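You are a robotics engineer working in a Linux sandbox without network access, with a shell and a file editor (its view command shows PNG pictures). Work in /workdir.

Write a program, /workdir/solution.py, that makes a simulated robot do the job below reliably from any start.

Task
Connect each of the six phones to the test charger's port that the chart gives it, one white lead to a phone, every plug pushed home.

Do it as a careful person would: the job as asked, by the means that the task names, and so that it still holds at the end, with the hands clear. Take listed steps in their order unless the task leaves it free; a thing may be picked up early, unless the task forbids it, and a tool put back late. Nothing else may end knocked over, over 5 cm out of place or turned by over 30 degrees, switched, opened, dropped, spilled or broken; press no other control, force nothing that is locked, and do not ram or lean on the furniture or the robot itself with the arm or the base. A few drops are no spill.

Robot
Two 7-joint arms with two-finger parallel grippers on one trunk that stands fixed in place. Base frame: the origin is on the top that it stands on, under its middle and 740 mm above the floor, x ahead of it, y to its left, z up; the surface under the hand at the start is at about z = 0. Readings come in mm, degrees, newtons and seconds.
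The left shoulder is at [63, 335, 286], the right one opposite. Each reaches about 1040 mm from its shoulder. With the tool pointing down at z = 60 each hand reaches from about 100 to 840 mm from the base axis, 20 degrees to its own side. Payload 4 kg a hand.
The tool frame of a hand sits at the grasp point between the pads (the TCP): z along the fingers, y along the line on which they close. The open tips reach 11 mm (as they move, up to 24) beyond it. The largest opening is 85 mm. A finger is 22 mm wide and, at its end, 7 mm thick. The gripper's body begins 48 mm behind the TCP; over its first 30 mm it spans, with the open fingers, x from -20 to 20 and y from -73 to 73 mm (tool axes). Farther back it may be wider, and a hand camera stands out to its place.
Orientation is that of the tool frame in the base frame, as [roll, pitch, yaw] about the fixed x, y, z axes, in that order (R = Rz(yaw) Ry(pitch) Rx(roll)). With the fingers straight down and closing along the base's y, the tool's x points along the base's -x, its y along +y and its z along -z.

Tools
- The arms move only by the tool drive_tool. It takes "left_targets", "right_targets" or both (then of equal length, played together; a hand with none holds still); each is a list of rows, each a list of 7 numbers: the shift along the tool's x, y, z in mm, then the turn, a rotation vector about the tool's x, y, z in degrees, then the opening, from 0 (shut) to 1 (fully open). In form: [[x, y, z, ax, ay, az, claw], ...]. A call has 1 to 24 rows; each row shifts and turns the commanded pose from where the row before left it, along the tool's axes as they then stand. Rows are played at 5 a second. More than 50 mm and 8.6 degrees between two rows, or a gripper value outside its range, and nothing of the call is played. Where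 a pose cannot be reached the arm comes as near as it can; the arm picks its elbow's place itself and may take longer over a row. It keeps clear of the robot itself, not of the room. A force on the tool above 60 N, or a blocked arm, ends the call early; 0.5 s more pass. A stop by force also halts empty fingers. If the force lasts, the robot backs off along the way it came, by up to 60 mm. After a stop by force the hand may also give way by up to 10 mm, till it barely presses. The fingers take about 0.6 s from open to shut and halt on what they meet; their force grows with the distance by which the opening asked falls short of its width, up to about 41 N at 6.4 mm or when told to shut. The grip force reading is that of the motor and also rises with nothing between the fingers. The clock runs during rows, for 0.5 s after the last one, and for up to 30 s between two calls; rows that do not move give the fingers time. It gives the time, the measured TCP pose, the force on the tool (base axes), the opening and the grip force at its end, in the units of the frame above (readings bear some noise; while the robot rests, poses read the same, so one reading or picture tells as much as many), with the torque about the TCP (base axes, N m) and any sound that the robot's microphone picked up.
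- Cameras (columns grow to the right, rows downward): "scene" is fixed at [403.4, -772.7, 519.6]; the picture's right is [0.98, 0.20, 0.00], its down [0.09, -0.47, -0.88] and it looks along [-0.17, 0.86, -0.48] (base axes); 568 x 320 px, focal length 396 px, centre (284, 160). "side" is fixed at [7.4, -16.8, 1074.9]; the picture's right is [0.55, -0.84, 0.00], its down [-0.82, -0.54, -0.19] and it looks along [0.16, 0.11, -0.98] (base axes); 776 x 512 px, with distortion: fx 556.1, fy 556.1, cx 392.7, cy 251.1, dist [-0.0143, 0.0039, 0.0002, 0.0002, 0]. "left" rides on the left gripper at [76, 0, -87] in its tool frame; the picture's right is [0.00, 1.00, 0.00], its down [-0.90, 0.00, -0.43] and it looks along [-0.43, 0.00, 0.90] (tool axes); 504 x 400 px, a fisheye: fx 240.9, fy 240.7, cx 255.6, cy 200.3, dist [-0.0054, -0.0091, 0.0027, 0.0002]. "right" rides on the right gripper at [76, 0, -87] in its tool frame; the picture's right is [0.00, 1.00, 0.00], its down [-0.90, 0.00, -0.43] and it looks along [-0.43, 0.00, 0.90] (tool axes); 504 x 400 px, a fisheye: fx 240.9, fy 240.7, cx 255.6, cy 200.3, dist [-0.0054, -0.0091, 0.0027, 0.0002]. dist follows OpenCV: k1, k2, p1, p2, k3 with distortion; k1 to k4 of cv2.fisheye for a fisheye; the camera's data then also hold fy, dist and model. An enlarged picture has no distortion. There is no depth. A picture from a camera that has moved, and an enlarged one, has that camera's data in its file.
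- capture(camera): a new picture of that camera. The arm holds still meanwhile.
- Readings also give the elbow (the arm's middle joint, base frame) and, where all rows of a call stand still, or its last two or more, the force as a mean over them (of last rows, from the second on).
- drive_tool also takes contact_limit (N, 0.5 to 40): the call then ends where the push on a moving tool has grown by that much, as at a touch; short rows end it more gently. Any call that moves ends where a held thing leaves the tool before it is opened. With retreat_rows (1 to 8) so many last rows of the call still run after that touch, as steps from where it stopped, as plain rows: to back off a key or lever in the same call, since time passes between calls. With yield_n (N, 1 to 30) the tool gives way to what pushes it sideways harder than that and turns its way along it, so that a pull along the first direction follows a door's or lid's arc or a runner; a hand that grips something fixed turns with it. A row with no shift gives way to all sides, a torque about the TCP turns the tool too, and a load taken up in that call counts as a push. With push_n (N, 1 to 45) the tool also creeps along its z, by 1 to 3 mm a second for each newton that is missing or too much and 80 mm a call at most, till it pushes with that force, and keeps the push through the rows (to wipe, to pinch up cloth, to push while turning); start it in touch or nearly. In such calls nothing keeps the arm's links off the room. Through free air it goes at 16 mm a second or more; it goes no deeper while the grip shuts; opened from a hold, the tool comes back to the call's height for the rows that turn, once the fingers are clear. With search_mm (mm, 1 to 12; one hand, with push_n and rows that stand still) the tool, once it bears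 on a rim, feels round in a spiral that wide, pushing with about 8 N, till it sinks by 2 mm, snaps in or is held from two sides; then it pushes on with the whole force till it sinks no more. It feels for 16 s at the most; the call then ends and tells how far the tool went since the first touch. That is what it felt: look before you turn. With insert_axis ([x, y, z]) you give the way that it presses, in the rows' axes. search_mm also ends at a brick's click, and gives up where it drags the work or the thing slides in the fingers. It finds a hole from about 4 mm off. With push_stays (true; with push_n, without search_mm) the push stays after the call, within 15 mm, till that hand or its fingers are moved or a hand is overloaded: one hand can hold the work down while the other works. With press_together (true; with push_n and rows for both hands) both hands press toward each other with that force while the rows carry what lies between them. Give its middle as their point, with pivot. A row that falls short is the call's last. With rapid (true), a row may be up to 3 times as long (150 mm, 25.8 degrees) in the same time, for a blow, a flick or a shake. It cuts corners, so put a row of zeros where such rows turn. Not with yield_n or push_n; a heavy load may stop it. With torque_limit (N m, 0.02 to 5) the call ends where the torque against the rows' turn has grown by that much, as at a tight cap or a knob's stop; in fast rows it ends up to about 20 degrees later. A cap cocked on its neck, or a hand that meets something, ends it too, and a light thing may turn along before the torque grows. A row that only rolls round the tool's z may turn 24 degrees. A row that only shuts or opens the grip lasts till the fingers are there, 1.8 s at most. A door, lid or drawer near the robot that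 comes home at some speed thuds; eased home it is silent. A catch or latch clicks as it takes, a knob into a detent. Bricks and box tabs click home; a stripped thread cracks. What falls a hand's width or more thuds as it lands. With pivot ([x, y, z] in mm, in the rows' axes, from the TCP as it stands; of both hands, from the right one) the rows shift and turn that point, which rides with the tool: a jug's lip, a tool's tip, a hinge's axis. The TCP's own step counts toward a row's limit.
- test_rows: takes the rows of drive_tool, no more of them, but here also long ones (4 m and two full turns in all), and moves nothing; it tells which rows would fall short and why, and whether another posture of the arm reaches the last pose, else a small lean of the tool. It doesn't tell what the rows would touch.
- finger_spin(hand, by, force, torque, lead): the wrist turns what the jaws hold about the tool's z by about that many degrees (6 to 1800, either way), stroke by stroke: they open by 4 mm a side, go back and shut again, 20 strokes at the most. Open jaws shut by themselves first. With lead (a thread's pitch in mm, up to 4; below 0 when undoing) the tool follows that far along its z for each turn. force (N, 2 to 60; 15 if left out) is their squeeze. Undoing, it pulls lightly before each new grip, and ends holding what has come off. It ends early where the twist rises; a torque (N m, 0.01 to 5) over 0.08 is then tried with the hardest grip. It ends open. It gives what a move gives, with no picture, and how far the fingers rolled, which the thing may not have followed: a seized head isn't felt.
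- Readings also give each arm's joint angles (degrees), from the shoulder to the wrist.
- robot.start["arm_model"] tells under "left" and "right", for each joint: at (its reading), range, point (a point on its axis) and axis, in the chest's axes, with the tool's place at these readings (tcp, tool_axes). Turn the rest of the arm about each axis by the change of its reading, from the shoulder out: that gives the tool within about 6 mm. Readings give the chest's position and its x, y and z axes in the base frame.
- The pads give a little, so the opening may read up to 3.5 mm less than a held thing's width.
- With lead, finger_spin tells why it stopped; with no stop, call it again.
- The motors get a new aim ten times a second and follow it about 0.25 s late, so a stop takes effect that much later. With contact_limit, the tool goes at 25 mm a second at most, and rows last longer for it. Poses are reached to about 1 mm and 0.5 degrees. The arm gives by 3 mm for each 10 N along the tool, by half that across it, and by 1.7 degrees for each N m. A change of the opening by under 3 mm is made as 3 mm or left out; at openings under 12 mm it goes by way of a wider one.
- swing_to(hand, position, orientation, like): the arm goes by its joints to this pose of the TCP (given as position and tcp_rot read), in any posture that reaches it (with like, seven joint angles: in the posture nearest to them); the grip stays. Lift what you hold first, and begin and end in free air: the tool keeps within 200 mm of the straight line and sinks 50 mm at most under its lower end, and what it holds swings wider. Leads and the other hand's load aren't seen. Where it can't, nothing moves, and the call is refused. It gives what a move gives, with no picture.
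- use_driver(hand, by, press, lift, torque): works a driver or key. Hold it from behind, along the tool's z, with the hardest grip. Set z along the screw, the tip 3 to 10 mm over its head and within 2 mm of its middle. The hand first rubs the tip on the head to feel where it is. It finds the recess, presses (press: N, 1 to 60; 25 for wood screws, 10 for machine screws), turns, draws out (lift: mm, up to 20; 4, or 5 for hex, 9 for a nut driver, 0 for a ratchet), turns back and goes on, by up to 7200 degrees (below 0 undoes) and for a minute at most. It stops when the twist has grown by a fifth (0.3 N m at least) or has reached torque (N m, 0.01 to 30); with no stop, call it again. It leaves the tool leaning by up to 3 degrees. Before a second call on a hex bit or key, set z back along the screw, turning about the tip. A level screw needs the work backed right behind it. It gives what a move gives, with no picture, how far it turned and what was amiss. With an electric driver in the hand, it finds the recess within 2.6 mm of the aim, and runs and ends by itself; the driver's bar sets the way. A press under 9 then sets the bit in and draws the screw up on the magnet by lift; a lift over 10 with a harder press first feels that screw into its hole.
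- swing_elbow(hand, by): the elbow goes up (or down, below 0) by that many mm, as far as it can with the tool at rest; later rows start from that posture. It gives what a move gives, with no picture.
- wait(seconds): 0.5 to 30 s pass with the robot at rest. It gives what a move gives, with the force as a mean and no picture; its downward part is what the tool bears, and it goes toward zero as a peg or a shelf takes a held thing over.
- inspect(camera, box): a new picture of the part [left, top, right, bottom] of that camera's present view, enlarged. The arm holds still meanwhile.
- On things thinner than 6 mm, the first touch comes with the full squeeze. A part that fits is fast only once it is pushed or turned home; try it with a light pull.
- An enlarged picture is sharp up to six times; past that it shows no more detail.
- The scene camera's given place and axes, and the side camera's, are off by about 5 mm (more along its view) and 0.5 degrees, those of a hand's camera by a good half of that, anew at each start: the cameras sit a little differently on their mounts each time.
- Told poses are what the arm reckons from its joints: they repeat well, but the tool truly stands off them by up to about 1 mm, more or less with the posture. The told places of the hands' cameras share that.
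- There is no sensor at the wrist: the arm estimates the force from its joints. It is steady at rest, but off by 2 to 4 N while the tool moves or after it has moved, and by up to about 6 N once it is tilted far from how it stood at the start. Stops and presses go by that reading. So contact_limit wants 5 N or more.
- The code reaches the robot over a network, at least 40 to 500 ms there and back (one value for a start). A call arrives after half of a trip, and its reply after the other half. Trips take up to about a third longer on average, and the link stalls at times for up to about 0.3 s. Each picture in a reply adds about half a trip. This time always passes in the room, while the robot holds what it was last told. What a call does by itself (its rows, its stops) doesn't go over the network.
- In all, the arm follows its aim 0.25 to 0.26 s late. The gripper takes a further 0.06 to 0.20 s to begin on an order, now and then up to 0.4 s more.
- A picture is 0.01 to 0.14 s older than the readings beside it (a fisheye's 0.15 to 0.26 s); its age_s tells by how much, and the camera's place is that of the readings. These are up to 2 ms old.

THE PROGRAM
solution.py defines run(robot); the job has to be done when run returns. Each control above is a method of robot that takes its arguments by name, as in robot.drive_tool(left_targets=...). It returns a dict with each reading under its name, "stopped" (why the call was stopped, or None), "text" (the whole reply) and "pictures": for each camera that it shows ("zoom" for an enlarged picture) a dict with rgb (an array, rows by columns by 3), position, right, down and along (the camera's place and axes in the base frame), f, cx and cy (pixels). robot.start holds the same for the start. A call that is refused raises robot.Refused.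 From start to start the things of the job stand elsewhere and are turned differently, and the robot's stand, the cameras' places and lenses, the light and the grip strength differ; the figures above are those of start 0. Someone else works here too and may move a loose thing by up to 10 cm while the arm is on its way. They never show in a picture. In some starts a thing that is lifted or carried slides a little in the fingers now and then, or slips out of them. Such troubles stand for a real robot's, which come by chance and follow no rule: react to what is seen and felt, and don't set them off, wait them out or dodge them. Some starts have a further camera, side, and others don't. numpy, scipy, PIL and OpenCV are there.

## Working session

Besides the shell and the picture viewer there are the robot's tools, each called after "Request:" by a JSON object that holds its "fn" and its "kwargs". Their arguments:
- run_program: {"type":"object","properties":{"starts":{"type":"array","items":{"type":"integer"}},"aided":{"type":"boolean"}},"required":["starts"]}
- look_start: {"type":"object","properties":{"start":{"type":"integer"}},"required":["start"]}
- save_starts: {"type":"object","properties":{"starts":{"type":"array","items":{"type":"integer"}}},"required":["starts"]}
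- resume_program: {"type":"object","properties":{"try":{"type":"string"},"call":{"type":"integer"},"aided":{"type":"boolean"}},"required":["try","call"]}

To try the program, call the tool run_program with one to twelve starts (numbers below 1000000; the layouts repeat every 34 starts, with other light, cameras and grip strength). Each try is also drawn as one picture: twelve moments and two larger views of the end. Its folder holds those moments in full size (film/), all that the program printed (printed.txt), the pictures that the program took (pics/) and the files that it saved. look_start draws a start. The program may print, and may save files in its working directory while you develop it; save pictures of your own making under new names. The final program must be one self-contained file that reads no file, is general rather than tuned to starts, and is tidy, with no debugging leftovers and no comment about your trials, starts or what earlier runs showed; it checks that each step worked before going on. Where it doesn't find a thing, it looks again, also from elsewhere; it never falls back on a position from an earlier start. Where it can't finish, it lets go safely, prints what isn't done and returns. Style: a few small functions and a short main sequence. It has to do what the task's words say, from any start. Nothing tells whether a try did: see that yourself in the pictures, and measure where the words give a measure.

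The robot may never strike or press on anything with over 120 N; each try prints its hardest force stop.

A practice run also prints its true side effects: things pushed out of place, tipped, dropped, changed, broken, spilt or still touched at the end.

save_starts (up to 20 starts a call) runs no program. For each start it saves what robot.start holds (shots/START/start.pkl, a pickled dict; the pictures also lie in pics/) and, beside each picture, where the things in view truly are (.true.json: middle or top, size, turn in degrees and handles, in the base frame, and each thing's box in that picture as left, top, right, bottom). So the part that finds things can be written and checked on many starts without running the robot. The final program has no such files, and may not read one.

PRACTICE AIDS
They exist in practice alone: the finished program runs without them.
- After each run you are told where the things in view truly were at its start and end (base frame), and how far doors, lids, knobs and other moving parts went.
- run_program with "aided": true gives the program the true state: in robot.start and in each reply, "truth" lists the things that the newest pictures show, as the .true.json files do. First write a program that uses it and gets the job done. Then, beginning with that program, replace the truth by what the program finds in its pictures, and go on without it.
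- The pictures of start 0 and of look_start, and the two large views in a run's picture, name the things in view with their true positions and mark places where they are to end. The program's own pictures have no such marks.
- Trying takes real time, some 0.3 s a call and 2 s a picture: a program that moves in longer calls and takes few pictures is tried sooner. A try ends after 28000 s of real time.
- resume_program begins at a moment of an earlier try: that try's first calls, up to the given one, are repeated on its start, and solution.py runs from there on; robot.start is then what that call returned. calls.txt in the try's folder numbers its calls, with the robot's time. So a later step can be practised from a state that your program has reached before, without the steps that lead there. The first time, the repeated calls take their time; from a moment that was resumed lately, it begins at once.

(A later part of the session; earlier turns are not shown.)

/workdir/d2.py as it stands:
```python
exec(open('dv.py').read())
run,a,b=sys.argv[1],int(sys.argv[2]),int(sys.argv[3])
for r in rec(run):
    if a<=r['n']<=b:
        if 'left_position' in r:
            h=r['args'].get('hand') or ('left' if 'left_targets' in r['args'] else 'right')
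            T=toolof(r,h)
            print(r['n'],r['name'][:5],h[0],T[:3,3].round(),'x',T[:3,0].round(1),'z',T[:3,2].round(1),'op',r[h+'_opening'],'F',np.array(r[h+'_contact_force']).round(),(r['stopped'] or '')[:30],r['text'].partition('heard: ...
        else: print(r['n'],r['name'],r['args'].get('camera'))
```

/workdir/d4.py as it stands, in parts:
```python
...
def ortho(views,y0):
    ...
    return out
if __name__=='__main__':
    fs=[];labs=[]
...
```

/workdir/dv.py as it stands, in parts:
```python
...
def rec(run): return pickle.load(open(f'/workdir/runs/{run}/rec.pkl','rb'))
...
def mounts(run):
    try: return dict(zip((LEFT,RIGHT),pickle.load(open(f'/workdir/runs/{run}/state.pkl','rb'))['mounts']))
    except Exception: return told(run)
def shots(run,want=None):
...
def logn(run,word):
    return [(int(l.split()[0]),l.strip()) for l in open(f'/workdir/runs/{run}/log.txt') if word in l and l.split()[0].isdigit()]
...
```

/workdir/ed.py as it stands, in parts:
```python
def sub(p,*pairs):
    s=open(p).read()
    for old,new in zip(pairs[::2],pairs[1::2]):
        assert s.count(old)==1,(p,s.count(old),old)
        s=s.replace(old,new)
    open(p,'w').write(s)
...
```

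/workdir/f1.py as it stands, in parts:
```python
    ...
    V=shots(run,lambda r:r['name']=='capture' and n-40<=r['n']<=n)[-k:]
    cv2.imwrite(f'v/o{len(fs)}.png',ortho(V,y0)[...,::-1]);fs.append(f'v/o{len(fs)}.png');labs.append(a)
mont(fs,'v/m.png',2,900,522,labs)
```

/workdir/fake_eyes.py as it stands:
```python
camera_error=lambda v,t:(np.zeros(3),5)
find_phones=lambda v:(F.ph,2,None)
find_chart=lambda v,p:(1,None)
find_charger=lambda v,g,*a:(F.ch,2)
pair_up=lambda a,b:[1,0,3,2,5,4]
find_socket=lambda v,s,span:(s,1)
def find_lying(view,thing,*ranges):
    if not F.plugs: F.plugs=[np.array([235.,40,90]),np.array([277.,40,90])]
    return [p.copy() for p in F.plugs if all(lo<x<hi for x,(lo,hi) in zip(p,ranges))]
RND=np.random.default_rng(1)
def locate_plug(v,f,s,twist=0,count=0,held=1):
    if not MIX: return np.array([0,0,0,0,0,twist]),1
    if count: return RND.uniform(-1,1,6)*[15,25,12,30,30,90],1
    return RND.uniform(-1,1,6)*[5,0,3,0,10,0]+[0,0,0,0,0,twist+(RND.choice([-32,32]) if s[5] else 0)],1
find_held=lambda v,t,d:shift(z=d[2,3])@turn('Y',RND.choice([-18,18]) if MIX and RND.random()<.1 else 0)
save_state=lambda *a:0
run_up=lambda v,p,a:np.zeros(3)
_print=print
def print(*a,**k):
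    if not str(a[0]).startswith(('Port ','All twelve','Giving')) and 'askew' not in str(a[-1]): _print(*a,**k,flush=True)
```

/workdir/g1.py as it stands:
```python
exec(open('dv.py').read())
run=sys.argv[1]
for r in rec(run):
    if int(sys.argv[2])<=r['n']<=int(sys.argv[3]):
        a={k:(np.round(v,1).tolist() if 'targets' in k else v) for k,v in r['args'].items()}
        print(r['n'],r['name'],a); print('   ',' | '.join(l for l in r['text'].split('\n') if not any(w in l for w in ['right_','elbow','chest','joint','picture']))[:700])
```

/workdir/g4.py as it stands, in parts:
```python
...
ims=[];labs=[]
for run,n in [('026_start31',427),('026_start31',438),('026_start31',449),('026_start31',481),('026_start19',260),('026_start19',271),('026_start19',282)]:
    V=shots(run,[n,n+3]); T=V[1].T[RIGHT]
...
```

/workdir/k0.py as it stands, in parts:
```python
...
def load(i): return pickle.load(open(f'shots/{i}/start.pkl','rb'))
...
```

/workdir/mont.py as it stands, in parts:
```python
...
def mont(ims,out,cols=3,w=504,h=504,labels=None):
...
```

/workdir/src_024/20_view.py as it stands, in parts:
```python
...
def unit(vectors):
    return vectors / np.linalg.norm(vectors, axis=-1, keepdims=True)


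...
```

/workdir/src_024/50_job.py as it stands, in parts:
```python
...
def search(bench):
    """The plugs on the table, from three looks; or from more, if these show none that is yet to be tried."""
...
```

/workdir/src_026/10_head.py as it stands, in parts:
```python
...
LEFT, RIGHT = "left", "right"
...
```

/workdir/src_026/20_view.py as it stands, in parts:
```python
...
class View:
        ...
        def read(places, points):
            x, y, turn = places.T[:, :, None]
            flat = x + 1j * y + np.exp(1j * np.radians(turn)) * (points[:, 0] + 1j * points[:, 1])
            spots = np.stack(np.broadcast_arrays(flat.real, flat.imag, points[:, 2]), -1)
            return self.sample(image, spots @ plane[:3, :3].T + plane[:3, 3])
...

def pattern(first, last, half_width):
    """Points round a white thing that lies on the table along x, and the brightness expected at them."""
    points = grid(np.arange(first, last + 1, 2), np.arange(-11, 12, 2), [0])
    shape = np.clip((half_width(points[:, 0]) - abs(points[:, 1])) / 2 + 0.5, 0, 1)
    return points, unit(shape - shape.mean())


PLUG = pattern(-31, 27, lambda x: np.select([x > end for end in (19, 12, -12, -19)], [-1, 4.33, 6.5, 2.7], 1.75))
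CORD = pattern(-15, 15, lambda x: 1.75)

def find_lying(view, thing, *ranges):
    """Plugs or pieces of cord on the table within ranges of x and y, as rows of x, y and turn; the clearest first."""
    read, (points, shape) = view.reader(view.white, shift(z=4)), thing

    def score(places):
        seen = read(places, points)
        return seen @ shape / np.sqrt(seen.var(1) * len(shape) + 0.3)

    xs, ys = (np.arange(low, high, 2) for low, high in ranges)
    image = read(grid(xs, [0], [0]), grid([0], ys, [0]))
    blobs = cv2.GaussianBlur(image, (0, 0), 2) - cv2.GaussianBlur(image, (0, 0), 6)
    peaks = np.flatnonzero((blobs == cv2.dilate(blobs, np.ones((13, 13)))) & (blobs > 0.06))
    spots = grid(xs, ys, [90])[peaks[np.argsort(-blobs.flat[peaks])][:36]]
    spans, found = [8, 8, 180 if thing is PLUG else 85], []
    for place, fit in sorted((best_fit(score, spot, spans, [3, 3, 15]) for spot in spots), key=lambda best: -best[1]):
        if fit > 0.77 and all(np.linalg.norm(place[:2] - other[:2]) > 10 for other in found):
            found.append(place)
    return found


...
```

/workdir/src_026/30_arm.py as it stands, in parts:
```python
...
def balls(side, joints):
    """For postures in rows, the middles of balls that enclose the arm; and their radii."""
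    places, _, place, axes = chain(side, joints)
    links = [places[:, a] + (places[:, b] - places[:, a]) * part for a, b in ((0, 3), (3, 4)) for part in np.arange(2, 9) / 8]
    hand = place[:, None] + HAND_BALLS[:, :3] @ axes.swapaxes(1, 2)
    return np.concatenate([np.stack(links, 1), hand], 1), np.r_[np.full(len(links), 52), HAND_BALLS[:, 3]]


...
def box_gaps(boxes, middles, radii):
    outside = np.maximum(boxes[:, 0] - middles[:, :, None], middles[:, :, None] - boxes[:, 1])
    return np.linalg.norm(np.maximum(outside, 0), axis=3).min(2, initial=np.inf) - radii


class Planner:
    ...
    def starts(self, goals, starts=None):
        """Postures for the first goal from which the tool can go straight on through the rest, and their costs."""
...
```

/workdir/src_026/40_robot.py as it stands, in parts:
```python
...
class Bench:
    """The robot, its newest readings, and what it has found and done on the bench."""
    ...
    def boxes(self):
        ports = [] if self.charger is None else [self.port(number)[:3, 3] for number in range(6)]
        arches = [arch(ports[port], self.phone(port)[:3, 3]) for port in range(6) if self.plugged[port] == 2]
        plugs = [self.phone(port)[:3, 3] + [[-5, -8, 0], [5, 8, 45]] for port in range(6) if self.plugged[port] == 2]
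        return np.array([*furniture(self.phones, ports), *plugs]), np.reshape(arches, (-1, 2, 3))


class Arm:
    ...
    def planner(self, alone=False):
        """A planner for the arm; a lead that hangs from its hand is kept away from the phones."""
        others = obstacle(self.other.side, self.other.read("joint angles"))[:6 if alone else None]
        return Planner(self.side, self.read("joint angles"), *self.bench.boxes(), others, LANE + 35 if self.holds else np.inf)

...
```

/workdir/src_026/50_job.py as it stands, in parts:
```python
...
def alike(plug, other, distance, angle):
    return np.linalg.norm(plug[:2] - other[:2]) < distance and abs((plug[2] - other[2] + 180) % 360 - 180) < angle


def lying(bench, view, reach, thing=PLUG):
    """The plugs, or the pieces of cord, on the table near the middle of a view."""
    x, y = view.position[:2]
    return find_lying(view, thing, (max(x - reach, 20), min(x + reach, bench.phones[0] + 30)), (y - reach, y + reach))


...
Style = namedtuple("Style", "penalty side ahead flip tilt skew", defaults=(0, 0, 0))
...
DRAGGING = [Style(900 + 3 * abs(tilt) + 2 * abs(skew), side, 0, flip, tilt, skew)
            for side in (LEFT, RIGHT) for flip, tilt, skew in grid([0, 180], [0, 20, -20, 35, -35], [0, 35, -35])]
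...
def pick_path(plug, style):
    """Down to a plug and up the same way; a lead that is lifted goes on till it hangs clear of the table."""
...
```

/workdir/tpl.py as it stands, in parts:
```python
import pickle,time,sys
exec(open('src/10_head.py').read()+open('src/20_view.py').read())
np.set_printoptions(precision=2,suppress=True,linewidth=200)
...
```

View /workdir/v/m.png

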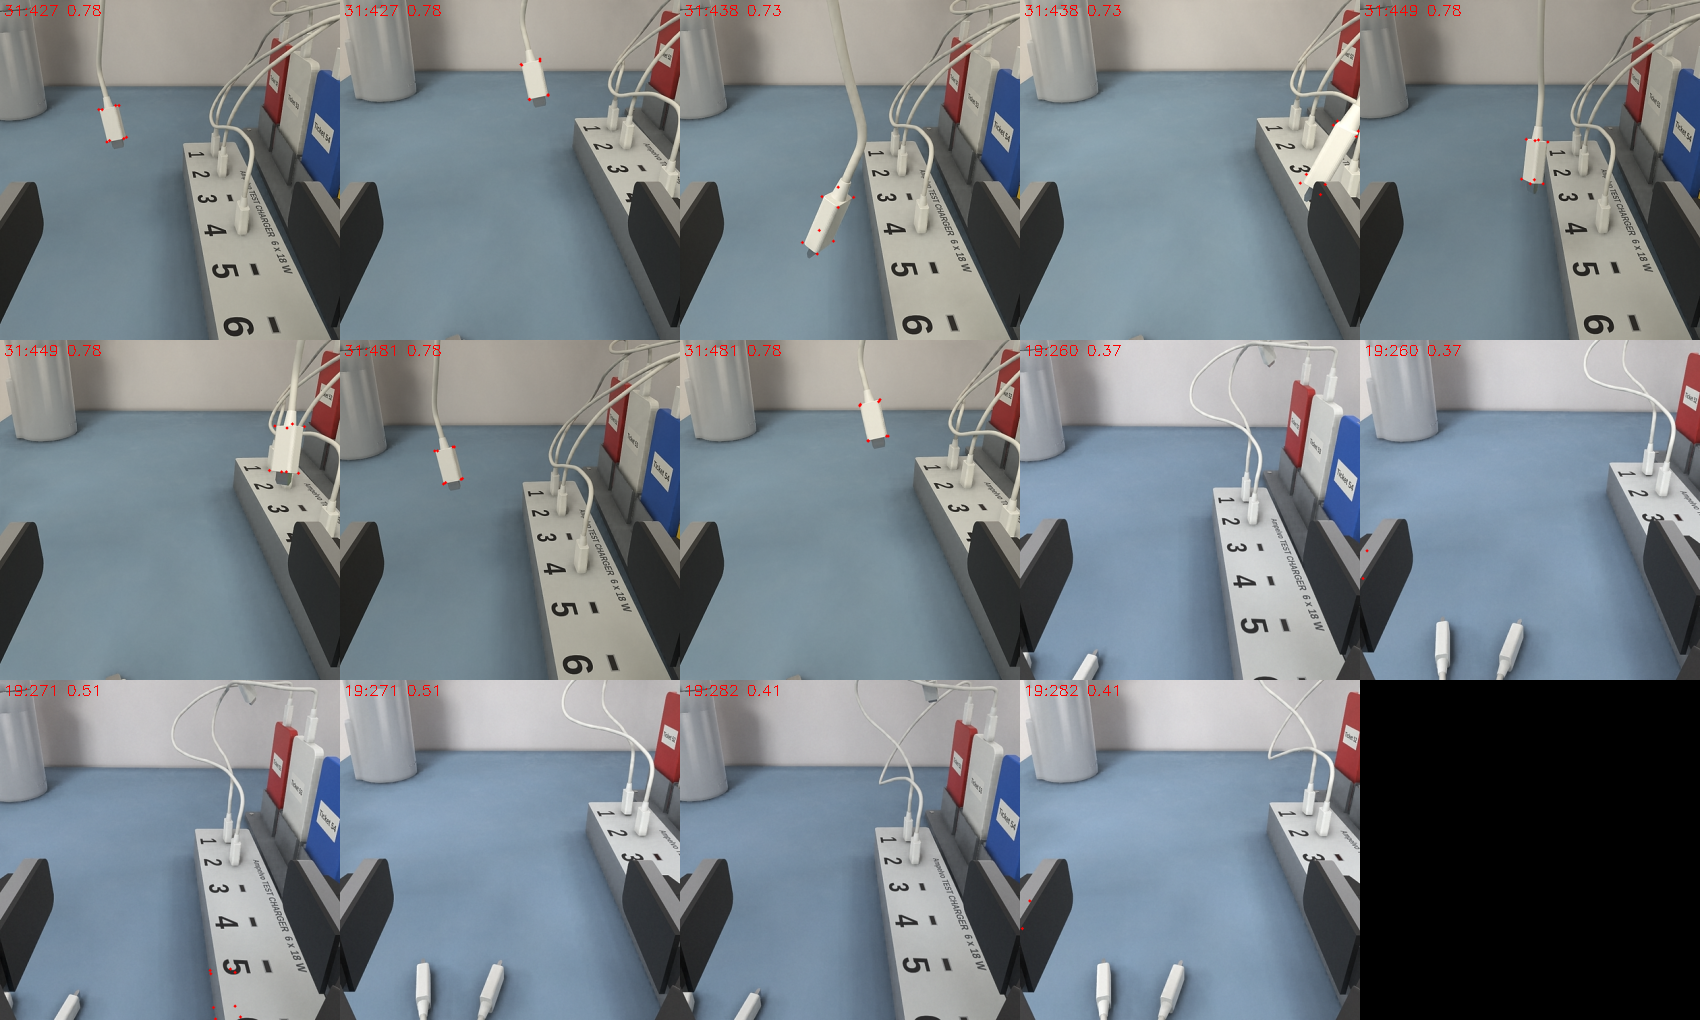

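```bash
cd /workdir && cat dev_tail.py | head -70; cat x4.py; cat ed.py; ls runs/026_start13/ | head -20; grep -n "def " fake.py
```

```text
# ---- dev only
import traceback, pickle, time, os
np.set_printoptions(precision=1, suppress=True, linewidth=200)
LOG = open('log.txt', 'w', buffering=1); CLOCK = [0, 0]; T0 = time.time(); REC = []
def fmt(a):
    if isinstance(a, (float, np.floating)): return f'{a:.2f}'
    if isinstance(a, np.ndarray): return '[' + ' '.join(f'{v:.1f}' if abs(v) > 1.5 else f'{v:.2f}' for v in a.ravel()) + ']'
    if isinstance(a, (list, tuple)): return '(' + ' '.join(map(fmt, a)) + ')'
    return str(a)
def note(*a): LOG.write(f'{CLOCK[1]:3d} {CLOCK[0]:5.0f} ' + ' '.join(map(fmt, a)) + '\n')
def print(*a): pass
def snap(arm):
    if SNAPS: arm.look([206, 180, 306, 280])
def overview(bench):
    if SNAPS and 'side' in bench.robot.start['pictures']: bench.robot.capture(camera='side')
class Proxy:
    def __init__(s, r): s.r = r; s.start = r.start; s.Refused = r.Refused
    def __getattr__(s, name):
        def f(**k):
            CLOCK[1] += 1
            try: r = getattr(s.r, name)(**k)
            except s.Refused as e:
                note('  REFUSED', name, str(e)[:60], *([np.array(REC[-1][k['hand']+'_joint angles']) if REC and 'left_position' in REC[-1] else '', np.array(k['like']), np.array(k['position'])] if 'like' in k else [])); CLOCK[1] -= 1; raise
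            CLOCK[0] = r.get('clock', CLOCK[0])
            REC.append(dict(n=CLOCK[1], name=name, args=k, real=time.time() - T0, **{a: b for a, b in r.items() if a not in ('pictures', 'arm_model')}))
            heard = [l for l in r['text'].split('\n') if 'heard' in l]
            if r['stopped'] and not ('contact_limit' in k or 'push_n' in k) or heard: note('  !', name, r['stopped'] if 'push_n' not in k else '', *heard)
            if name == 'swing_to':
                d = abs(np.array(r[k['hand'] + '_joint angles']) - k['like']).max()
                if d > 30: note('  swing off like', d, np.array(k['like']), np.array(r[k['hand'] + '_joint angles']))
            if CLOCK[1] % 10 == 0: pickle.dump(REC, open('rec.pkl', 'wb'))
            return r
        return f
def save_state(bench, tag):
    pickle.dump(dict(phones=bench.phones, charger=bench.charger, pairs=bench.pairs, mounts=(bench.left.mount, bench.right.mount)), open('state.pkl', 'wb'))
def resumed(robot, path, claws=(0, 0)):
    st = pickle.load(open(path, 'rb'))
    robot.start = dict(robot.start, pictures=pickle.load(open('/workdir/shots/0/start.pkl', 'rb'))['pictures'])
    b = Bench(robot); b.phones, b.charger, b.pairs = st['phones'], st['charger'], st['pairs']
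    b.left.mount, b.right.mount = st['mounts']; b.left.claw, b.right.claw = claws
    return b
_run = run
def run(robot):
    p = Proxy(robot)
    try: (DEV or _run)(p)
    except Exception: note(traceback.format_exc(limit=-4))
    note('END real', time.time() - T0); pickle.dump(REC, open('rec.pkl', 'wb'))

def locate(robot):
    import glob
    for f in glob.glob('/workdir/runs/024_start*/rec.pkl'):
        for r in pickle.load(open(f, 'rb')):
            if 'left_position' in r and abs(r['clock'] - robot.start['clock']) < 3 and np.allclose(r['left_joint angles'], robot.start['left_joint angles'], atol=.3): return f[:-8], r['n']
def DEV(robot):
    run, n = locate(robot); note(run, n)
    b = resumed(robot, run + '/state.pkl', (0 if robot.start['left_opening'] < 17 else AJAR, AJAR))
    ports = [int(l.split()[3]) - 1 for l in open(run + '/log.txt') if '--- ' in l and 'plug_charger' in l and int(l.split()[0]) < n]
    for p in ports: b.plugged[p] = 2
    if b.left.holds:
        home = b.left.tool; b.left.set_claw(AJAR)
        try: withdraw(b.left, home)
        finally: robot.capture(camera='side'); b.left.look()
        b.left.park(); robot.capture(camera='side')
    else:
        for tries in range(4):
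            try: take_lead(b, 4, tries)
            except Trouble as t: note('TROUBLE', t); recover(b)
            if b.left.holds or b.right.holds: break
def sub(p,*pairs):
    s=open(p).read()
    for old,new in zip(pairs[::2],pairs[1::2]):
        assert s.count(old)==1,(p,s.count(old),old)
        s=s.replace(old,new)
    open(p,'w').write(s)
def func(p,name,new):
    """replace a top-level def (to the next blank-blank line)"""
    s=open(p).read();a=s.index('\ndef '+name+'(')+1;b=s.find('\n\n\n',a);b=len(s)-1 if b<0 else b
    open(p,'w').write(s[:a]+new.strip('\n')+s[b:])
calls.txt
film
film.png
log.txt
pics
printed.txt
rec.pkl
solution.py
state.pkl
7:def note(*a):
12:def who(): return '/'.join(f.name for f in traceback.extract_stack() if f.name not in('<module>','run','connect','call','drive','swing','who','swing_to','drive_tool','check','main','attempt','go','park','set_claw','let_go','<genexpr>'))
15:    def __init__(s,i):
19:    def rep(s,**k):
23:    def check(s,h,Q,kind,extra=''):
29:    def swing_to(s,hand,position,orientation,like):
34:    def drive_tool(s,**k):
56:    def capture(s,camera,box=None):
59:    def wait(s,seconds): s.t+=seconds;return s.rep()
```

```bash
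cd /workdir && python3 - <<'E'
from ed import *
sub('src/20_view.py','''def pattern(first, last, half_width):
    """Points round a white thing that lies on the table along x, and the brightness expected at them."""''','''def pattern(first, last, half_width, enough):
    """Points round a white thing that lies on the table along x, the brightness expected at them, and the least fit."""''',
'return points, unit(shape - shape.mean())','return points, unit(shape - shape.mean()), enough',
'[-1, 4.33, 6.5, 2.7], 1.75))','[-1, 4.33, 6.5, 2.7], 1.75), 0.77)',
'lambda x: 1.75)','lambda x: 1.75, 0.6)',
'read, (points, shape) = view','read, (points, shape, enough) = view','if fit > 0.77 and','if fit > enough and')
E
cat > g5.py <<'E'
exec(open('dv.py').read())
exec(open('d4.py').read().split("if __name__")[0].split('\n',1)[1])
def note(*a): pass
def benchat(run,n):
    R=rec(run);st=pickle.load(open(f'runs/{run}/state.pkl','rb'))
    last=[r for r in R if r['n']<=n and 'left_position' in r][-1]
    class Rb: start=dict(last,pictures=pickle.load(open('shots/0/start.pkl','rb'))['pictures'])
    b=Bench(Rb);b.phones,b.charger,b.pairs=st['phones'],st['charger'],st['pairs']
    for m,l in logn(run,'plug_charger'):
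        if m<n and '--- ' in l: b.plugged[int(l.split()[3])-1]=2
    return b
if __name__=='__main__':
  fs=[];labs=[]
  for run,n,k in [('024_start2',574,5),('024_start7',588,5),('026_start13',488,6),('026_start19',644,6)]:
    b=benchat(run,n);V=shots(run,lambda r:r['name']=='capture' and n-40<=r['n']<=n)[-k:];y0=b.phones[1]
    im=cv2.resize(ortho(V,y0)[...,::-1],None,fx=1.5,fy=1.5)
    seen=[lying(b,v,300,CORD) for v in V]
    cords=[c for f,s in combinations(seen,2) for c in f if any(alike(c,o,15,20) for o in s)]
    px=lambda c:(int(y0+480-c[1]),int(520-c[0]))
    for s in seen:
        for c in s: cv2.circle(im,px(c),2,(0,200,255),-1)
    planners={side:arm.planner(alone=True) for side,arm in b.arms.items()}
    u=[]
    for c in cords:
        if not any(c is o for o in u): u.append(c)
    for c in u:
        cv2.circle(im,px(c),5,(0,0,255),1)
        cost=min(min(planners[s.side].starts(pick_path(c,s))[1],default=np.inf)+s.penalty-900 for s in DRAGGING if s.skew==0 and abs(s.tilt)<30)
        cv2.putText(im,f'{cost:.0f}',(px(c)[0]+5,px(c)[1]),0,0.35,(0,0,160),1)
    cv2.imwrite(f'v/o{len(fs)}.png',im);fs.append(f'v/o{len(fs)}.png');labs.append(run)
  mont(fs,'v/m.png',2,1000,580,labs)
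E
time python3 g5.py
```

```text
real	0m38.930s
user	0m38.957s
sys	0m0.932s
```

View /workdir/v/m.png

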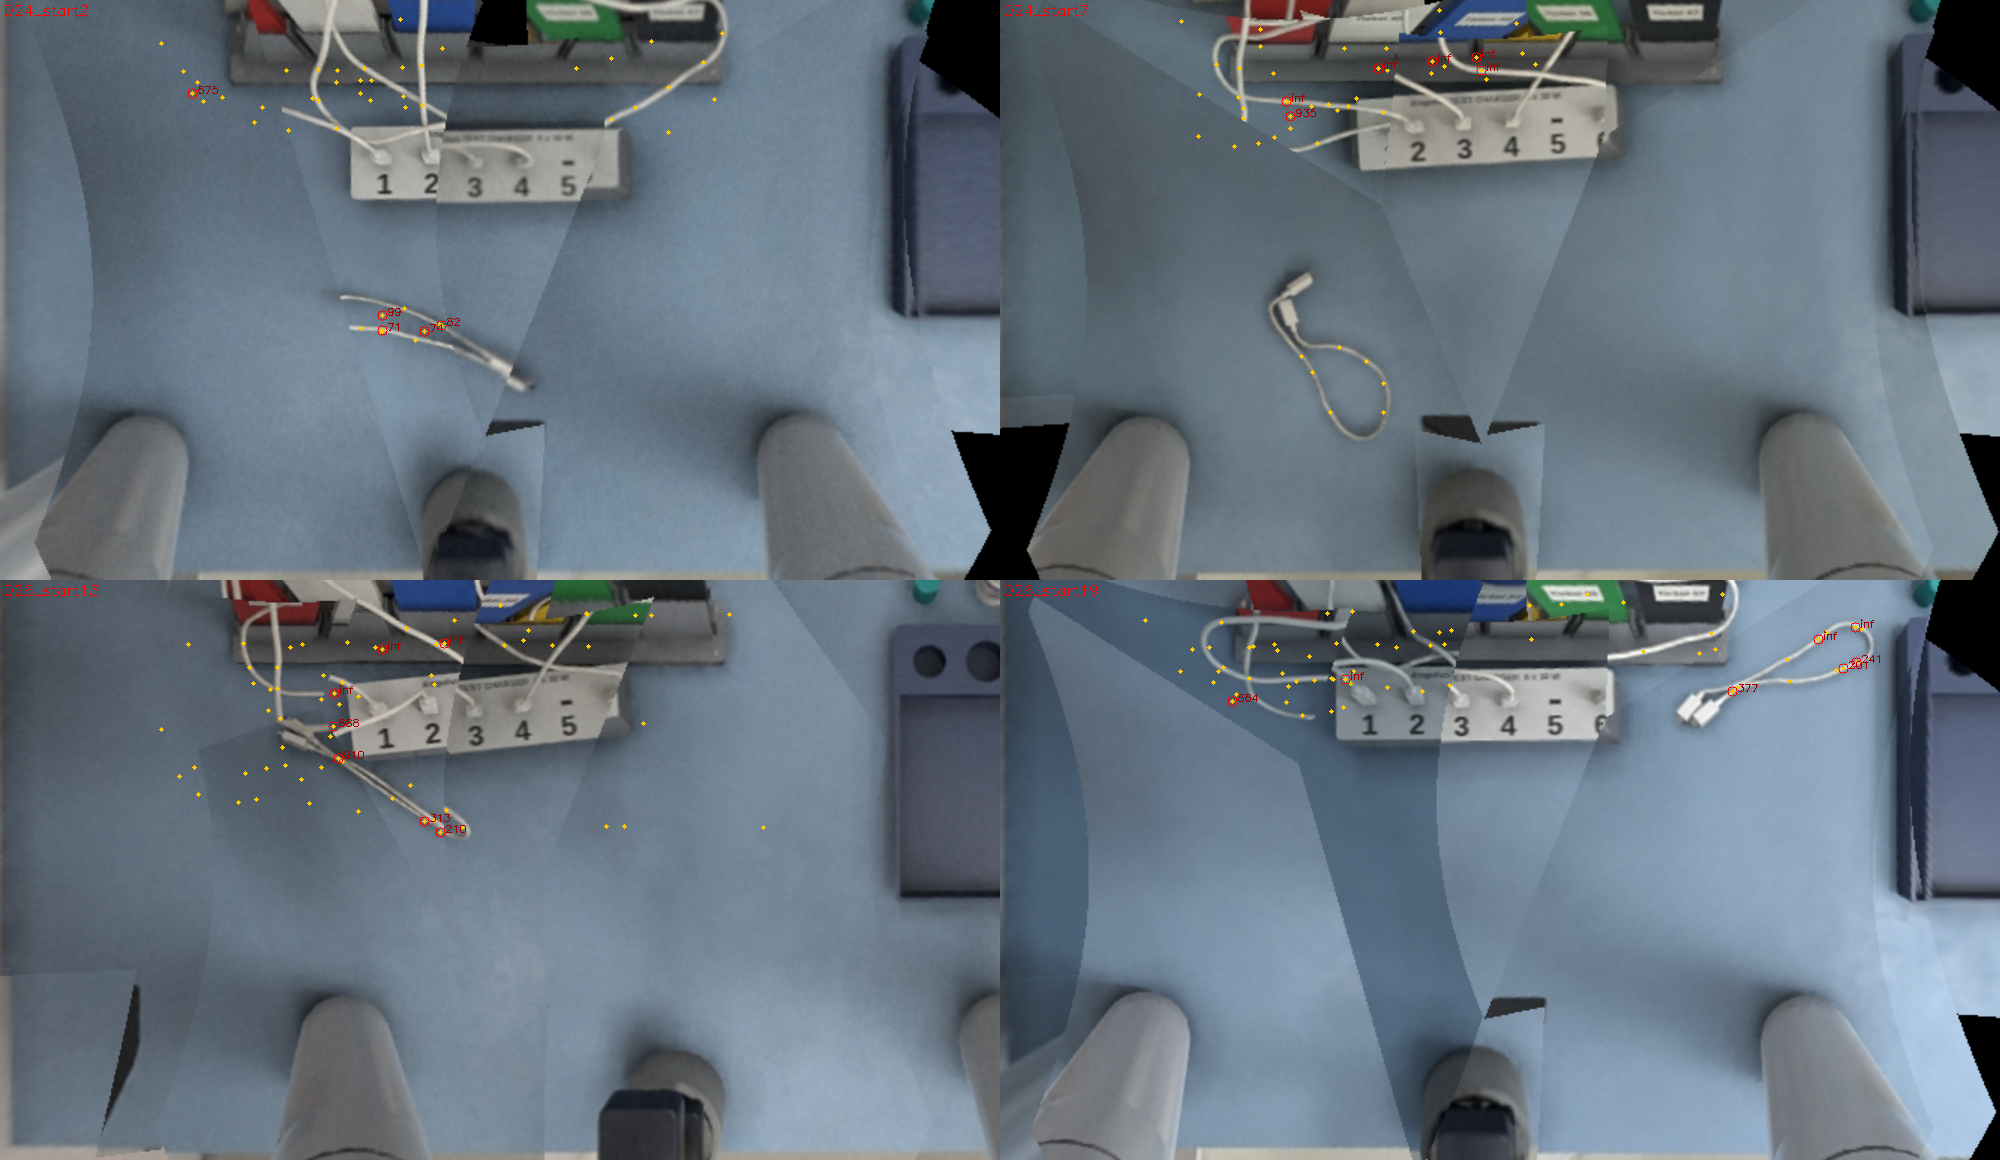

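```bash
cd /workdir && grep -h "closed" runs/02*/log.txt | awk '{print $NF}' | tr -d '[]' | sort -n | head -5 | tr '\n' ' '; cat > g6.py <<'E'
exec(open('g5.py').read().split("if __name__")[0])
import re
out=[]
for run in sorted(glob.glob('runs/026_start*')):
    run=run[5:]
    for n,l in logn(run,' pick '):
        p=np.array([float(x) for x in re.search(r'\[([^\]]*)\]',l).group(1).split()])
        m=re.search(r'\(([\d.]+) (left|right) (\S+) (\S+) (\S+) (\S+)\)',l)
        s=Style(float(m.group(1)),m.group(2),*map(float,m.groups()[2:]))
        b=benchat(run,n)
        c=min(b.arms[s.side].planner(alone=True).starts(pick_path(p,s))[1],default=np.inf)
        out.append((c,run[-2:],n,p.round().tolist(),s.side[0],s.penalty))
out.sort()
print(np.percentile([o[0] for o in out],[10,50,75]))
for o in out[-30:]: print(round(o[0]),*o[1:])
E
python3 g6.py
```

```text
0.00 0.00 0.00 0.00 0.00 Traceback (most recent call last):
  File "/workdir/g6.py", line 1, in <module>
    exec(open('g5.py').read().split("if __name__")[0])
    ~~~~^^^^^^^^^^^^^^^^^^^^^^^^^^^^^^^^^^^^^^^^^^^^^^
  File "<string>", line 2
    exec(open('d4.py').read().split("
                                    ^
SyntaxError: unterminated string literal (detected at line 2)
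```

```bash
cd /workdir && sed -i "1s/.*/exec(open('g5.py').read().split('\\\\nif __name__')[0])/" g6.py && head -1 g6.py && python3 g6.py; grep -h "closed [lr]" runs/02*/log.txt | awk '{print $NF}' | tr -d '[]' | sort -n | head -22 | tr '\n' ' '
```

```text
exec(open('g5.py').read().split('\nif __name__')[0])
[ 55.95 115.55 356.7 ]
206 29 42 [398.0, 186.0, 254.0] r 0.0
208 33 520 [192.0, -79.0, 100.0] r 0.0
213 33 423 [297.0, -104.0, -67.0] r 0.0
273 19 600 [390.0, -234.0, 133.0] r 0.0
276 19 672 [390.0, -233.0, 134.0] r 0.0
304 33 107 [228.0, 271.0, 236.0] r 0.0
374 13 628 [272.0, 226.0, 239.0] r 0.0
374 13 683 [272.0, 226.0, 239.0] r 0.0
374 13 1140 [272.0, 227.0, 239.0] r 0.0
376 12 220 [235.0, 120.0, 249.0] r 0.0
458 28 195 [270.0, 206.0, -73.0] r 0.0
463 19 778 [289.0, -129.0, 100.0] r 0.0
474 22 215 [239.0, 319.0, -59.0] r 0.0
490 19 730 [396.0, -216.0, 138.0] r 0.0
494 19 621 [395.0, -215.0, 138.0] r 0.0
524 13 934 [424.0, 469.0, 31.0] l 1075.0
534 13 985 [419.0, 465.0, 34.0] l 1075.0
561 12 131 [267.0, 225.0, -94.0] r 0.0
568 30 114 [347.0, 418.0, -86.0] l 250.0
609 26 124 [305.0, 315.0, -66.0] r 0.0
613 19 226 [320.0, 49.0, -6.0] l 250.0
622 19 196 [321.0, 53.0, -5.0] l 250.0
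749 13 526 [342.0, 338.0, 58.0] r 1030.0
806 19 701 [398.0, 188.0, 124.0] r 960.0
872 13 610 [382.0, 350.0, 82.0] l 900.0
881 13 582 [382.0, 347.0, 82.0] l 900.0
890 13 711 [381.0, 345.0, 82.0] l 900.0
910 13 1168 [382.0, 341.0, 79.0] l 900.0
910 13 1013 [383.0, 341.0, 79.0] l 900.0
926 13 764 [382.0, 338.0, 79.0] l 900.0
0.00 0.00 0.00 0.00 0.00 0.00 0.00 0.00 0.00 0.00 0.00 0.00 0.00 0.00 0.00 0.00 0.00 0.00 0.00 0.00 0.00 0.00 
```

```bash
cd /workdir && for n in 555 655 737 790 907 1039 1064 1112; do python3 d2.py 026_start13 $((n-2)) $n | grep stopped; done; python3 g1.py 026_start13 555 555;  python3 g1.py 026_start13 1110 1112 | grep -B1 stopped; grep -h "closed [lr]" runs/02*/log.txt | awk '{print $NF}' | tr -d '[]' | sort -n | uniq -c | head -8 | tr '\n' ' '; ls shots/13/pics
```

```text
555 swing l [443. 486. 176.] x [ 0.5  0.7 -0.6] z [-0.3 -0.5 -0.8] op 34.5 F [1. 0. 4.] stopped (left hand): the arm w 
655 drive l [426. 476.  93.] x [ 0.4  0.7 -0.6] z [-0.3 -0.5 -0.8] op 33.6 F [1. 0. 3.] stopped in row 2 (left hand):  
737 swing l [438. 487. 188.] x [ 0.5  0.7 -0.6] z [-0.3 -0.5 -0.8] op 34.5 F [2. 0. 4.] stopped (left hand): the arm w 
790 swing l [441. 481. 176.] x [ 0.4  0.7 -0.6] z [-0.3 -0.5 -0.8] op 34.5 F [ 2. -1.  3.] stopped (left hand): the arm w 
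907 swing l [438. 488. 194.] x [ 0.5  0.7 -0.5] z [-0.3 -0.5 -0.8] op 33.6 F [2. 1. 3.] stopped (left hand): the arm w 
1039 swing l [440. 480. 177.] x [ 0.4  0.7 -0.6] z [-0.3 -0.5 -0.8] op 34.5 F [1. 0. 5.] stopped (left hand): the arm w 
1064 swing l [465. 483. 178.] x [ 0.4  0.7 -0.6] z [-0.3 -0.5 -0.8] op 34.5 F [1. 0. 4.] stopped (left hand): the arm w 
1112 swing l [442. 480. 171.] x [ 0.4  0.7 -0.6] z [-0.3 -0.5 -0.8] op 34.5 F [1. 0. 4.] stopped (left hand): the arm w 
555 swing_to {'hand': 'left', 'position': [443.1799254713008, 485.6647042014241, 166.214735476084], 'like': [-34.58038709377783, 44.81051392297701, -4.143603419286734, 76.94005410153437, -12.413460903221988, 89.99584901553709, -23.906425135594475], 'orientation': [180.0, 35.000000000000014, 58.25925925925926]}
    clock: 1390.7 | left_position: [442.6, 486.0, 175.9] | left_tcp_rot: [179.3, 34.6, 55.7] | left_contact_force: [1.0, 0.0, 3.7] | left_ft_torque: [0.18, -0.07, 0.12] | left_opening: 34.5 | left_grasp_force: 0.1 | the left forearm leant on something, up to 20 N | head pan, tilt: [18.7, 65.4] | stops so far: 2 | stopped (left hand): the arm was blocked; the commanded pose is now the measured one
1112 swing_to {'hand': 'left', 'position': [440.68027327311773, 481.89812611912, 166.214735476084], 'like': [-35.43761416084169, 43.76623688648965, -4.2182637978627895, 79.14262060258847, -13.777110149143539, 88.2423837700959, -25.758458124009223], 'orientation': [180.0, 34.999999999999986, 61.617283950617306]}
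    clock: 3418.1 | left_position: [442.3, 480.0, 171.1] | left_tcp_rot: [179.6, 34.8, 59.7] | left_contact_force: [0.7, 0.5, 3.6] | left_ft_torque: [0.07, -0.11, 0.02] | left_opening: 34.5 | left_grasp_force: 0.0 | the left forearm leant on something, up to 24 N | head pan, tilt: [18.7, 65.4] | stops so far: 9 | stopped (left hand): the arm was blocked (forearm on something outside); the commanded pose is now the measured one
     47 0.00       1 3.2       3 7.1       8 7.2       7 7.4      21 7.5     135 7.6      88 7.7 000_left.json
000_left.png
000_left.true.json
000_right.json
000_right.png
000_right.true.json
000_scene.json
000_scene.png
000_scene.true.json
000_side.json
000_side.png
000_side.true.json
```

View /workdir/runs/026_start13/film.png

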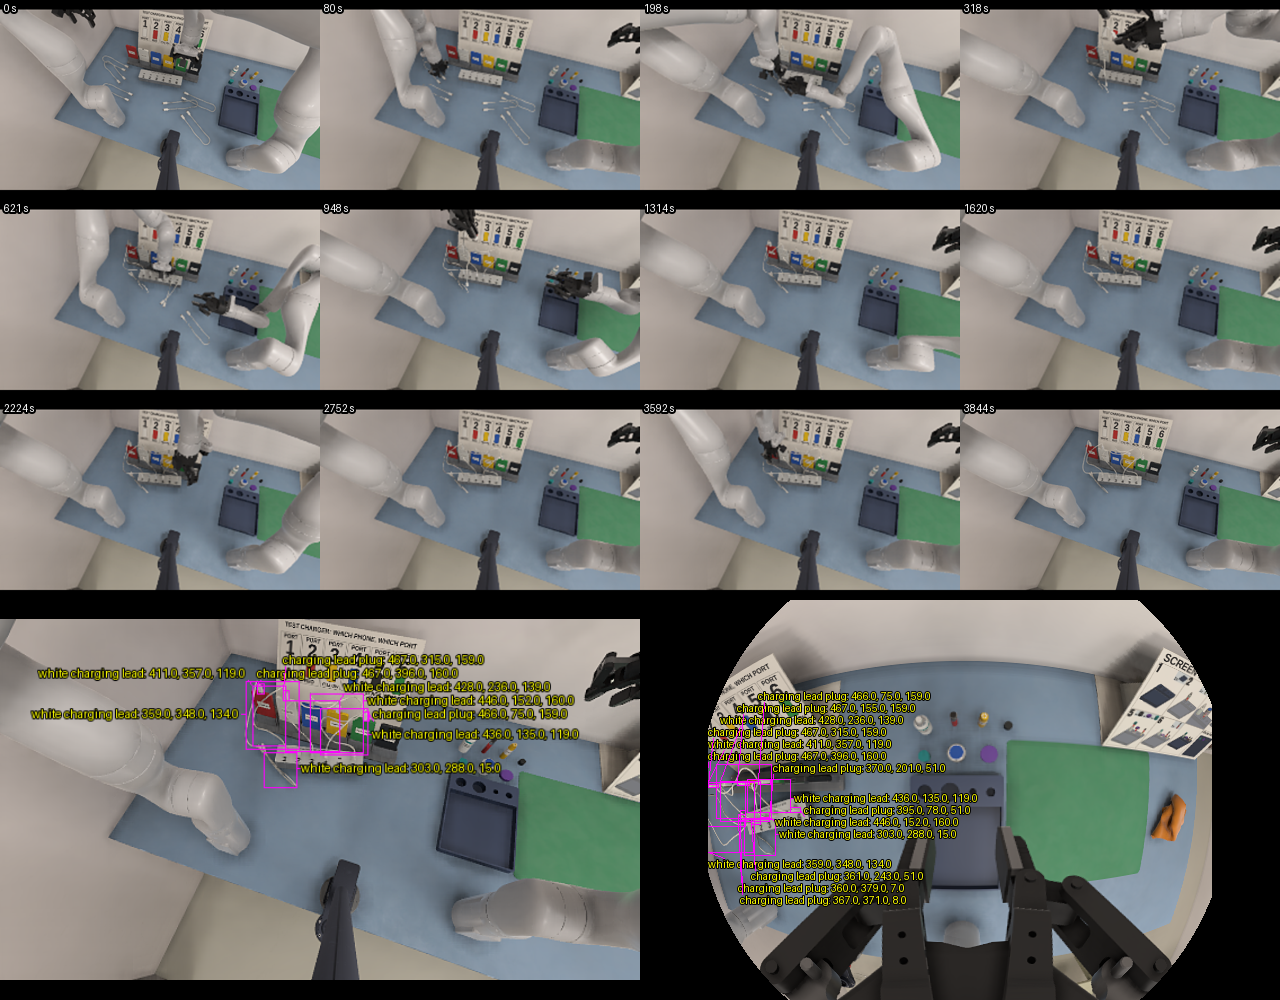

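```bash
cd /workdir && grep survey runs/026_start13/log.txt; cat > g7.py <<'E'
exec(open('g5.py').read().split('\nif __name__')[0])
run='026_start13'
b=benchat(run,555);R=rec(run);q=np.array(at(R,555)['left_joint angles']);print(q,at(R,555)['left_elbow'])
for qq in (q,np.array(at(R,555)['args']['like'])):
    m,r=balls(LEFT,qq[None]);print(np.c_[m[0],r,box_gaps(b.boxes()[0],m,r)[0]].round()[8:18])
E
python3 g7.py; grep -l "leant" runs/02[46]_start*/calls.txt; python3 - <<'E'
import pickle,glob
for f in sorted(glob.glob('/workdir/runs/02[146]_start*/rec.pkl')):
    L=[(r['n'],[l for l in r['text'].split('\n') if 'leant' in l][0]) for r in pickle.load(open(f,'rb')) if 'leant' in r['text']]
    if L: print(f[14:-8],L[:3])
E
```

```text
  5    14 survey [471.7 193.8 0.00] 1.74 0.98 [388.3 177.3 6.0] 1.70
  7    17 survey [470.0 195.0 -0.75] 1.69 1.06 [388.6 179.0 6.3] 1.80
[-35.2  44.6  -5.1  75.4 -11.1  91.7 -22.5] [298.1, 505.2, 586.2]
[[302. 505. 586.  52. 113.]
 [302. 505. 586.  52. 113.]
 [302. 505. 586.  52. 113.]
 [302. 505. 586.  52. 113.]
 [302. 505. 586.  52. 113.]
 [302. 505. 586.  52. 113.]
 [522. 614. 385.  47.   9.]
 [505. 588. 339.  47.  35.]
 [489. 564. 298.  47.  59.]
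 [476. 542. 261.  45.  83.]]
[[304. 503. 585.  52. 115.]
 [304. 503. 585.  52. 115.]
 [304. 503. 585.  52. 115.]
 [304. 503. 585.  52. 115.]
 [304. 503. 585.  52. 115.]
 [304. 503. 585.  52. 115.]
 [520. 610. 375.  47.  13.]
 [504. 583. 330.  47.  40.]
 [488. 559. 289.  47.  64.]
 [475. 537. 252.  45.  88.]]
021_start0 [(687, 'the right forearm leant on something, up to 86 N'), (688, 'the right forearm leant on something, up to 14 N'), (689, 'the right forearm leant on something, up to 14 N')]
021_start11 [(249, 'the right forearm leant on something, up to 43 N'), (250, 'the right forearm leant on something, up to 8 N'), (251, 'the right forearm leant on something, up to 6 N')]
021_start25 [(335, 'the right forearm leant on something, up to 26 N')]
021_start9 [(267, 'the right forearm leant on something, up to 96 N'), (268, 'the right forearm leant on something, up to 12 N'), (269, 'the right forearm leant on something, up to 12 N')]
026_start13 [(555, 'the left forearm leant on something, up to 20 N'), (556, 'the left forearm leant on something, up to 5 N'), (557, 'the left forearm leant on something, up to 5 N')]
```

```bash
cd /workdir && grep -n "for a, b in" src_019/30_arm.py src_021/30_arm.py src_024/30_arm.py | cut -c1-200; cat allfake.sh; cat fake.py
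```

```text
src_019/30_arm.py:68:    links = [places[:, a] + (places[:, b] - places[:, a]) * part for a, b in ((0, 3), (3, 4)) for part in np.arange(2, 9) / 8]
src_021/30_arm.py:68:    links = [places[:, a] + (places[:, b] - places[:, a]) * part for a, b in ((0, 3), (3, 4)) for part in np.arange(2, 9) / 8]
src_024/30_arm.py:68:    links = [places[:, a] + (places[:, b] - places[:, a]) * part for a, b in ((0, 3), (3, 4)) for part in np.arange(2, 9) / 8]
cd /workdir; export OMP_NUM_THREADS=1 OPENBLAS_NUM_THREADS=1
timeout 3000 python3 fake.py $(seq 0 16) $@ > v/f1.txt 2>&1 & timeout 3000 python3 fake.py $(seq 17 33) $@ > v/f2.txt 2>&1; wait
awk '!s[$0]++' v/f1.txt v/f2.txt > v/f.txt
"""kinematic rehearsal of the real program: python3 fake.py layouts..."""
import sys,glob,pickle,time,traceback
exec(''.join(open(f).read() for f in sorted(glob.glob('/workdir/src/*.py'))))
import warnings;warnings.simplefilter('ignore')
np.set_printoptions(precision=0,suppress=True,linewidth=200)
D=pickle.load(open('/workdir/v/lay.pkl','rb'));V='-v' in sys.argv;MIX='-m' in sys.argv
def note(*a):
    if a and a[0] in('TROUBLE','GIVING UP','drag'): print('  ',F.i,*a)
    if a and a[0]=='pick': F.styles.append(a[3][1][0]+('' if a[3][2] else 'D'))
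snap=overview=note
O={LEFT:RIGHT,RIGHT:LEFT}
def who(): return '/'.join(f.name for f in traceback.extract_stack() if f.name not in('<module>','run','connect','call','drive','swing','who','swing_to','drive_tool','check','main','attempt','go','park','set_claw','let_go','<genexpr>'))
class Fake:
    class Refused(Exception): pass
    def __init__(s,i):
        s.i=i;s.start=pickle.load(open(f'/workdir/shots/{i}/start.pkl','rb'));s.ph,s.ch,P=D[i];s.plugs=[np.array(p[:3]) for p in P]
        s.q={h:np.array(s.start[h+'_joint angles']) for h in O};s.T={h:shift(*s.start[h+'_position'])@turn('xyz',*s.start[h+'_tcp_rot']) for h in O};s.op={h:85 for h in O};s.t=0;s.worst=[]
        s.boxes=furniture(s.ph,[(shift(*s.ch[:2],35)@turn('Z',s.ch[2])@shift(y=p))[:3,3] for p in PORTS]);s.fetches=0;s.styles=[];s.held=None;s.n=0
    def rep(s,**k):
        r=dict(stopped=None,text='',clock=s.t)
        for h in O: r.update({h+'_position':s.T[h][:3,3],h+'_tcp_rot':Rotation.from_matrix(s.T[h][:3,:3]).as_euler('xyz',degrees=True),h+'_joint angles':s.q[h],h+'_opening':s.op[h],h+'_contact_force':[0,0,0]})
        return {**r,**k}
    def check(s,h,Q,kind,extra=''):
        m,r=balls(h,np.array(Q));g=np.linalg.norm(np.maximum(np.maximum(s.boxes[:,0]-m[:,:,None],m[:,:,None]-s.boxes[:,1]),0),axis=3)-r[:,None]
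        o=obstacle(O[h],s.q[O[h]]);a=(np.linalg.norm(m[:,:,None]-o[:,:3],axis=3)-o[:,3]).min(2)-r
        if kind=='rows': a=a[:,:-8];g=g[:,:-3]
        k=np.unravel_index(g.argmin(),g.shape);bad=g.min()<(15 if kind=='swing' else 3) or a.min()<10 or extra
        if bad or V and kind=='swing': print(f'  {s.i} {who()} {h[0]} {kind} room {g.min():.0f} (box{k[2]} ball{k[1]} at{k[0]}) arm {a.min():.0f} {extra}',s.T[h][:3,3],Q[-1])
    def swing_to(s,hand,position,orientation,like):
        q=np.array(like);Q=s.q[hand]+(q-s.q[hand])*np.linspace(0,1,21)[:,None];pp=chain(hand,Q)[2]
        dev=np.linalg.norm(pp-np.linspace(pp[0],pp[-1],21),axis=1).max();sink=min(pp[0,2],pp[-1,2])-pp[:,2].min()
        s.t+=abs(q-s.q[hand]).max()/20+.8;s.T[hand]=shift(*position)@turn('xyz',*orientation)
        s.check(hand,Q[1:],'swing',f'dev {dev:.0f} sink {sink:.0f}' if dev>195 or sink>48 else '');s.q[hand]=q;return s.rep()
    def drive_tool(s,**k):
        for h in O:
            rows=k.get(h+'_targets')
            if not rows: continue
            Q=[];ok=True
            for r in rows:
                M=shift(*r[:3]);M[:3,:3]=Rotation.from_rotvec(r[3:6],degrees=True).as_matrix();s.T[h]=s.T[h]@M
                q,g=follow(h,s.q[h][None],s.T[h]);s.q[h]=q[0];Q.append(q[0]);ok&=g[0]
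                was=s.op[h];low=s.T[h][2,3]<48 and abs(s.T[h][2,2])>.5;p=s.T[h][:2,3]
                if r[6]==0 and was>17:
                    s.n+=1;s.op[h]=13 if h==LEFT or low else (8,13,14.6)[s.n//2%3 if MIX and 'catch' in who() else 0]
                    if low:
                        s.held=s.plugs.pop(int(np.argmin([np.linalg.norm(o[:2]-p) for o in s.plugs])));s.at=p.copy()
                        s.twin=s.held if not s.plugs else s.plugs.pop(int(np.argmin([abs(np.linalg.norm(o[:2]-s.held[:2])-42)+abs(o[2]-s.held[2]) for o in s.plugs])))
                elif r[6]>0:
                    s.op[h]=r[6]*85
                    if was<17 and low: s.plugs+=[s.held+[*(p-s.at),0],s.twin];s.fetches+=1
            s.t+=len(rows)*.2+.5
            if 'push_n' in k: s.T[h][2,3]-=5
            if 'contact_limit' in k and 'withdraw' not in who(): s.touches=getattr(s,'touches',0)+1;s.T[h][2,3]+=6 if 'aim' in who() else 4.7
            s.check(h,Q,'rows','' if ok else 'LIMIT')
        return s.rep(text='heard: snap' if 'push_n' in k else '')
    def capture(s,camera,box=None):
        T=s.T[camera];return dict(stopped=None,text='',pictures={n:dict(rgb=np.zeros((4,4,3),np.uint8),position=(T@[76,0,-87,1])[:3],right=T[:3,1],down=T[:3,:3]@[-.9,0,-.43],along=T[:3,:3]@[-.43,0,.9]) for n in(camera,'zoom')})
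    inspect=capture
    def wait(s,seconds): s.t+=seconds;return s.rep()
exec(open('/workdir/fake_eyes.py').read())
for i in [int(a) for a in sys.argv[1:] if a.isdigit()]:
    F=Fake(i);t=time.time();n=len(F.plugs)
    try: run(F)
    except Trouble as e: print('  ',i,'TROUBLE',e,[f.name for f in traceback.extract_tb(e.__traceback__)][2:],[p[:3] for p in F.plugs])
    if V or '-t' in sys.argv: print(i,F.ph,F.ch,n,'T',round(F.t),'cpu',round(time.time()-t),*F.styles)
```

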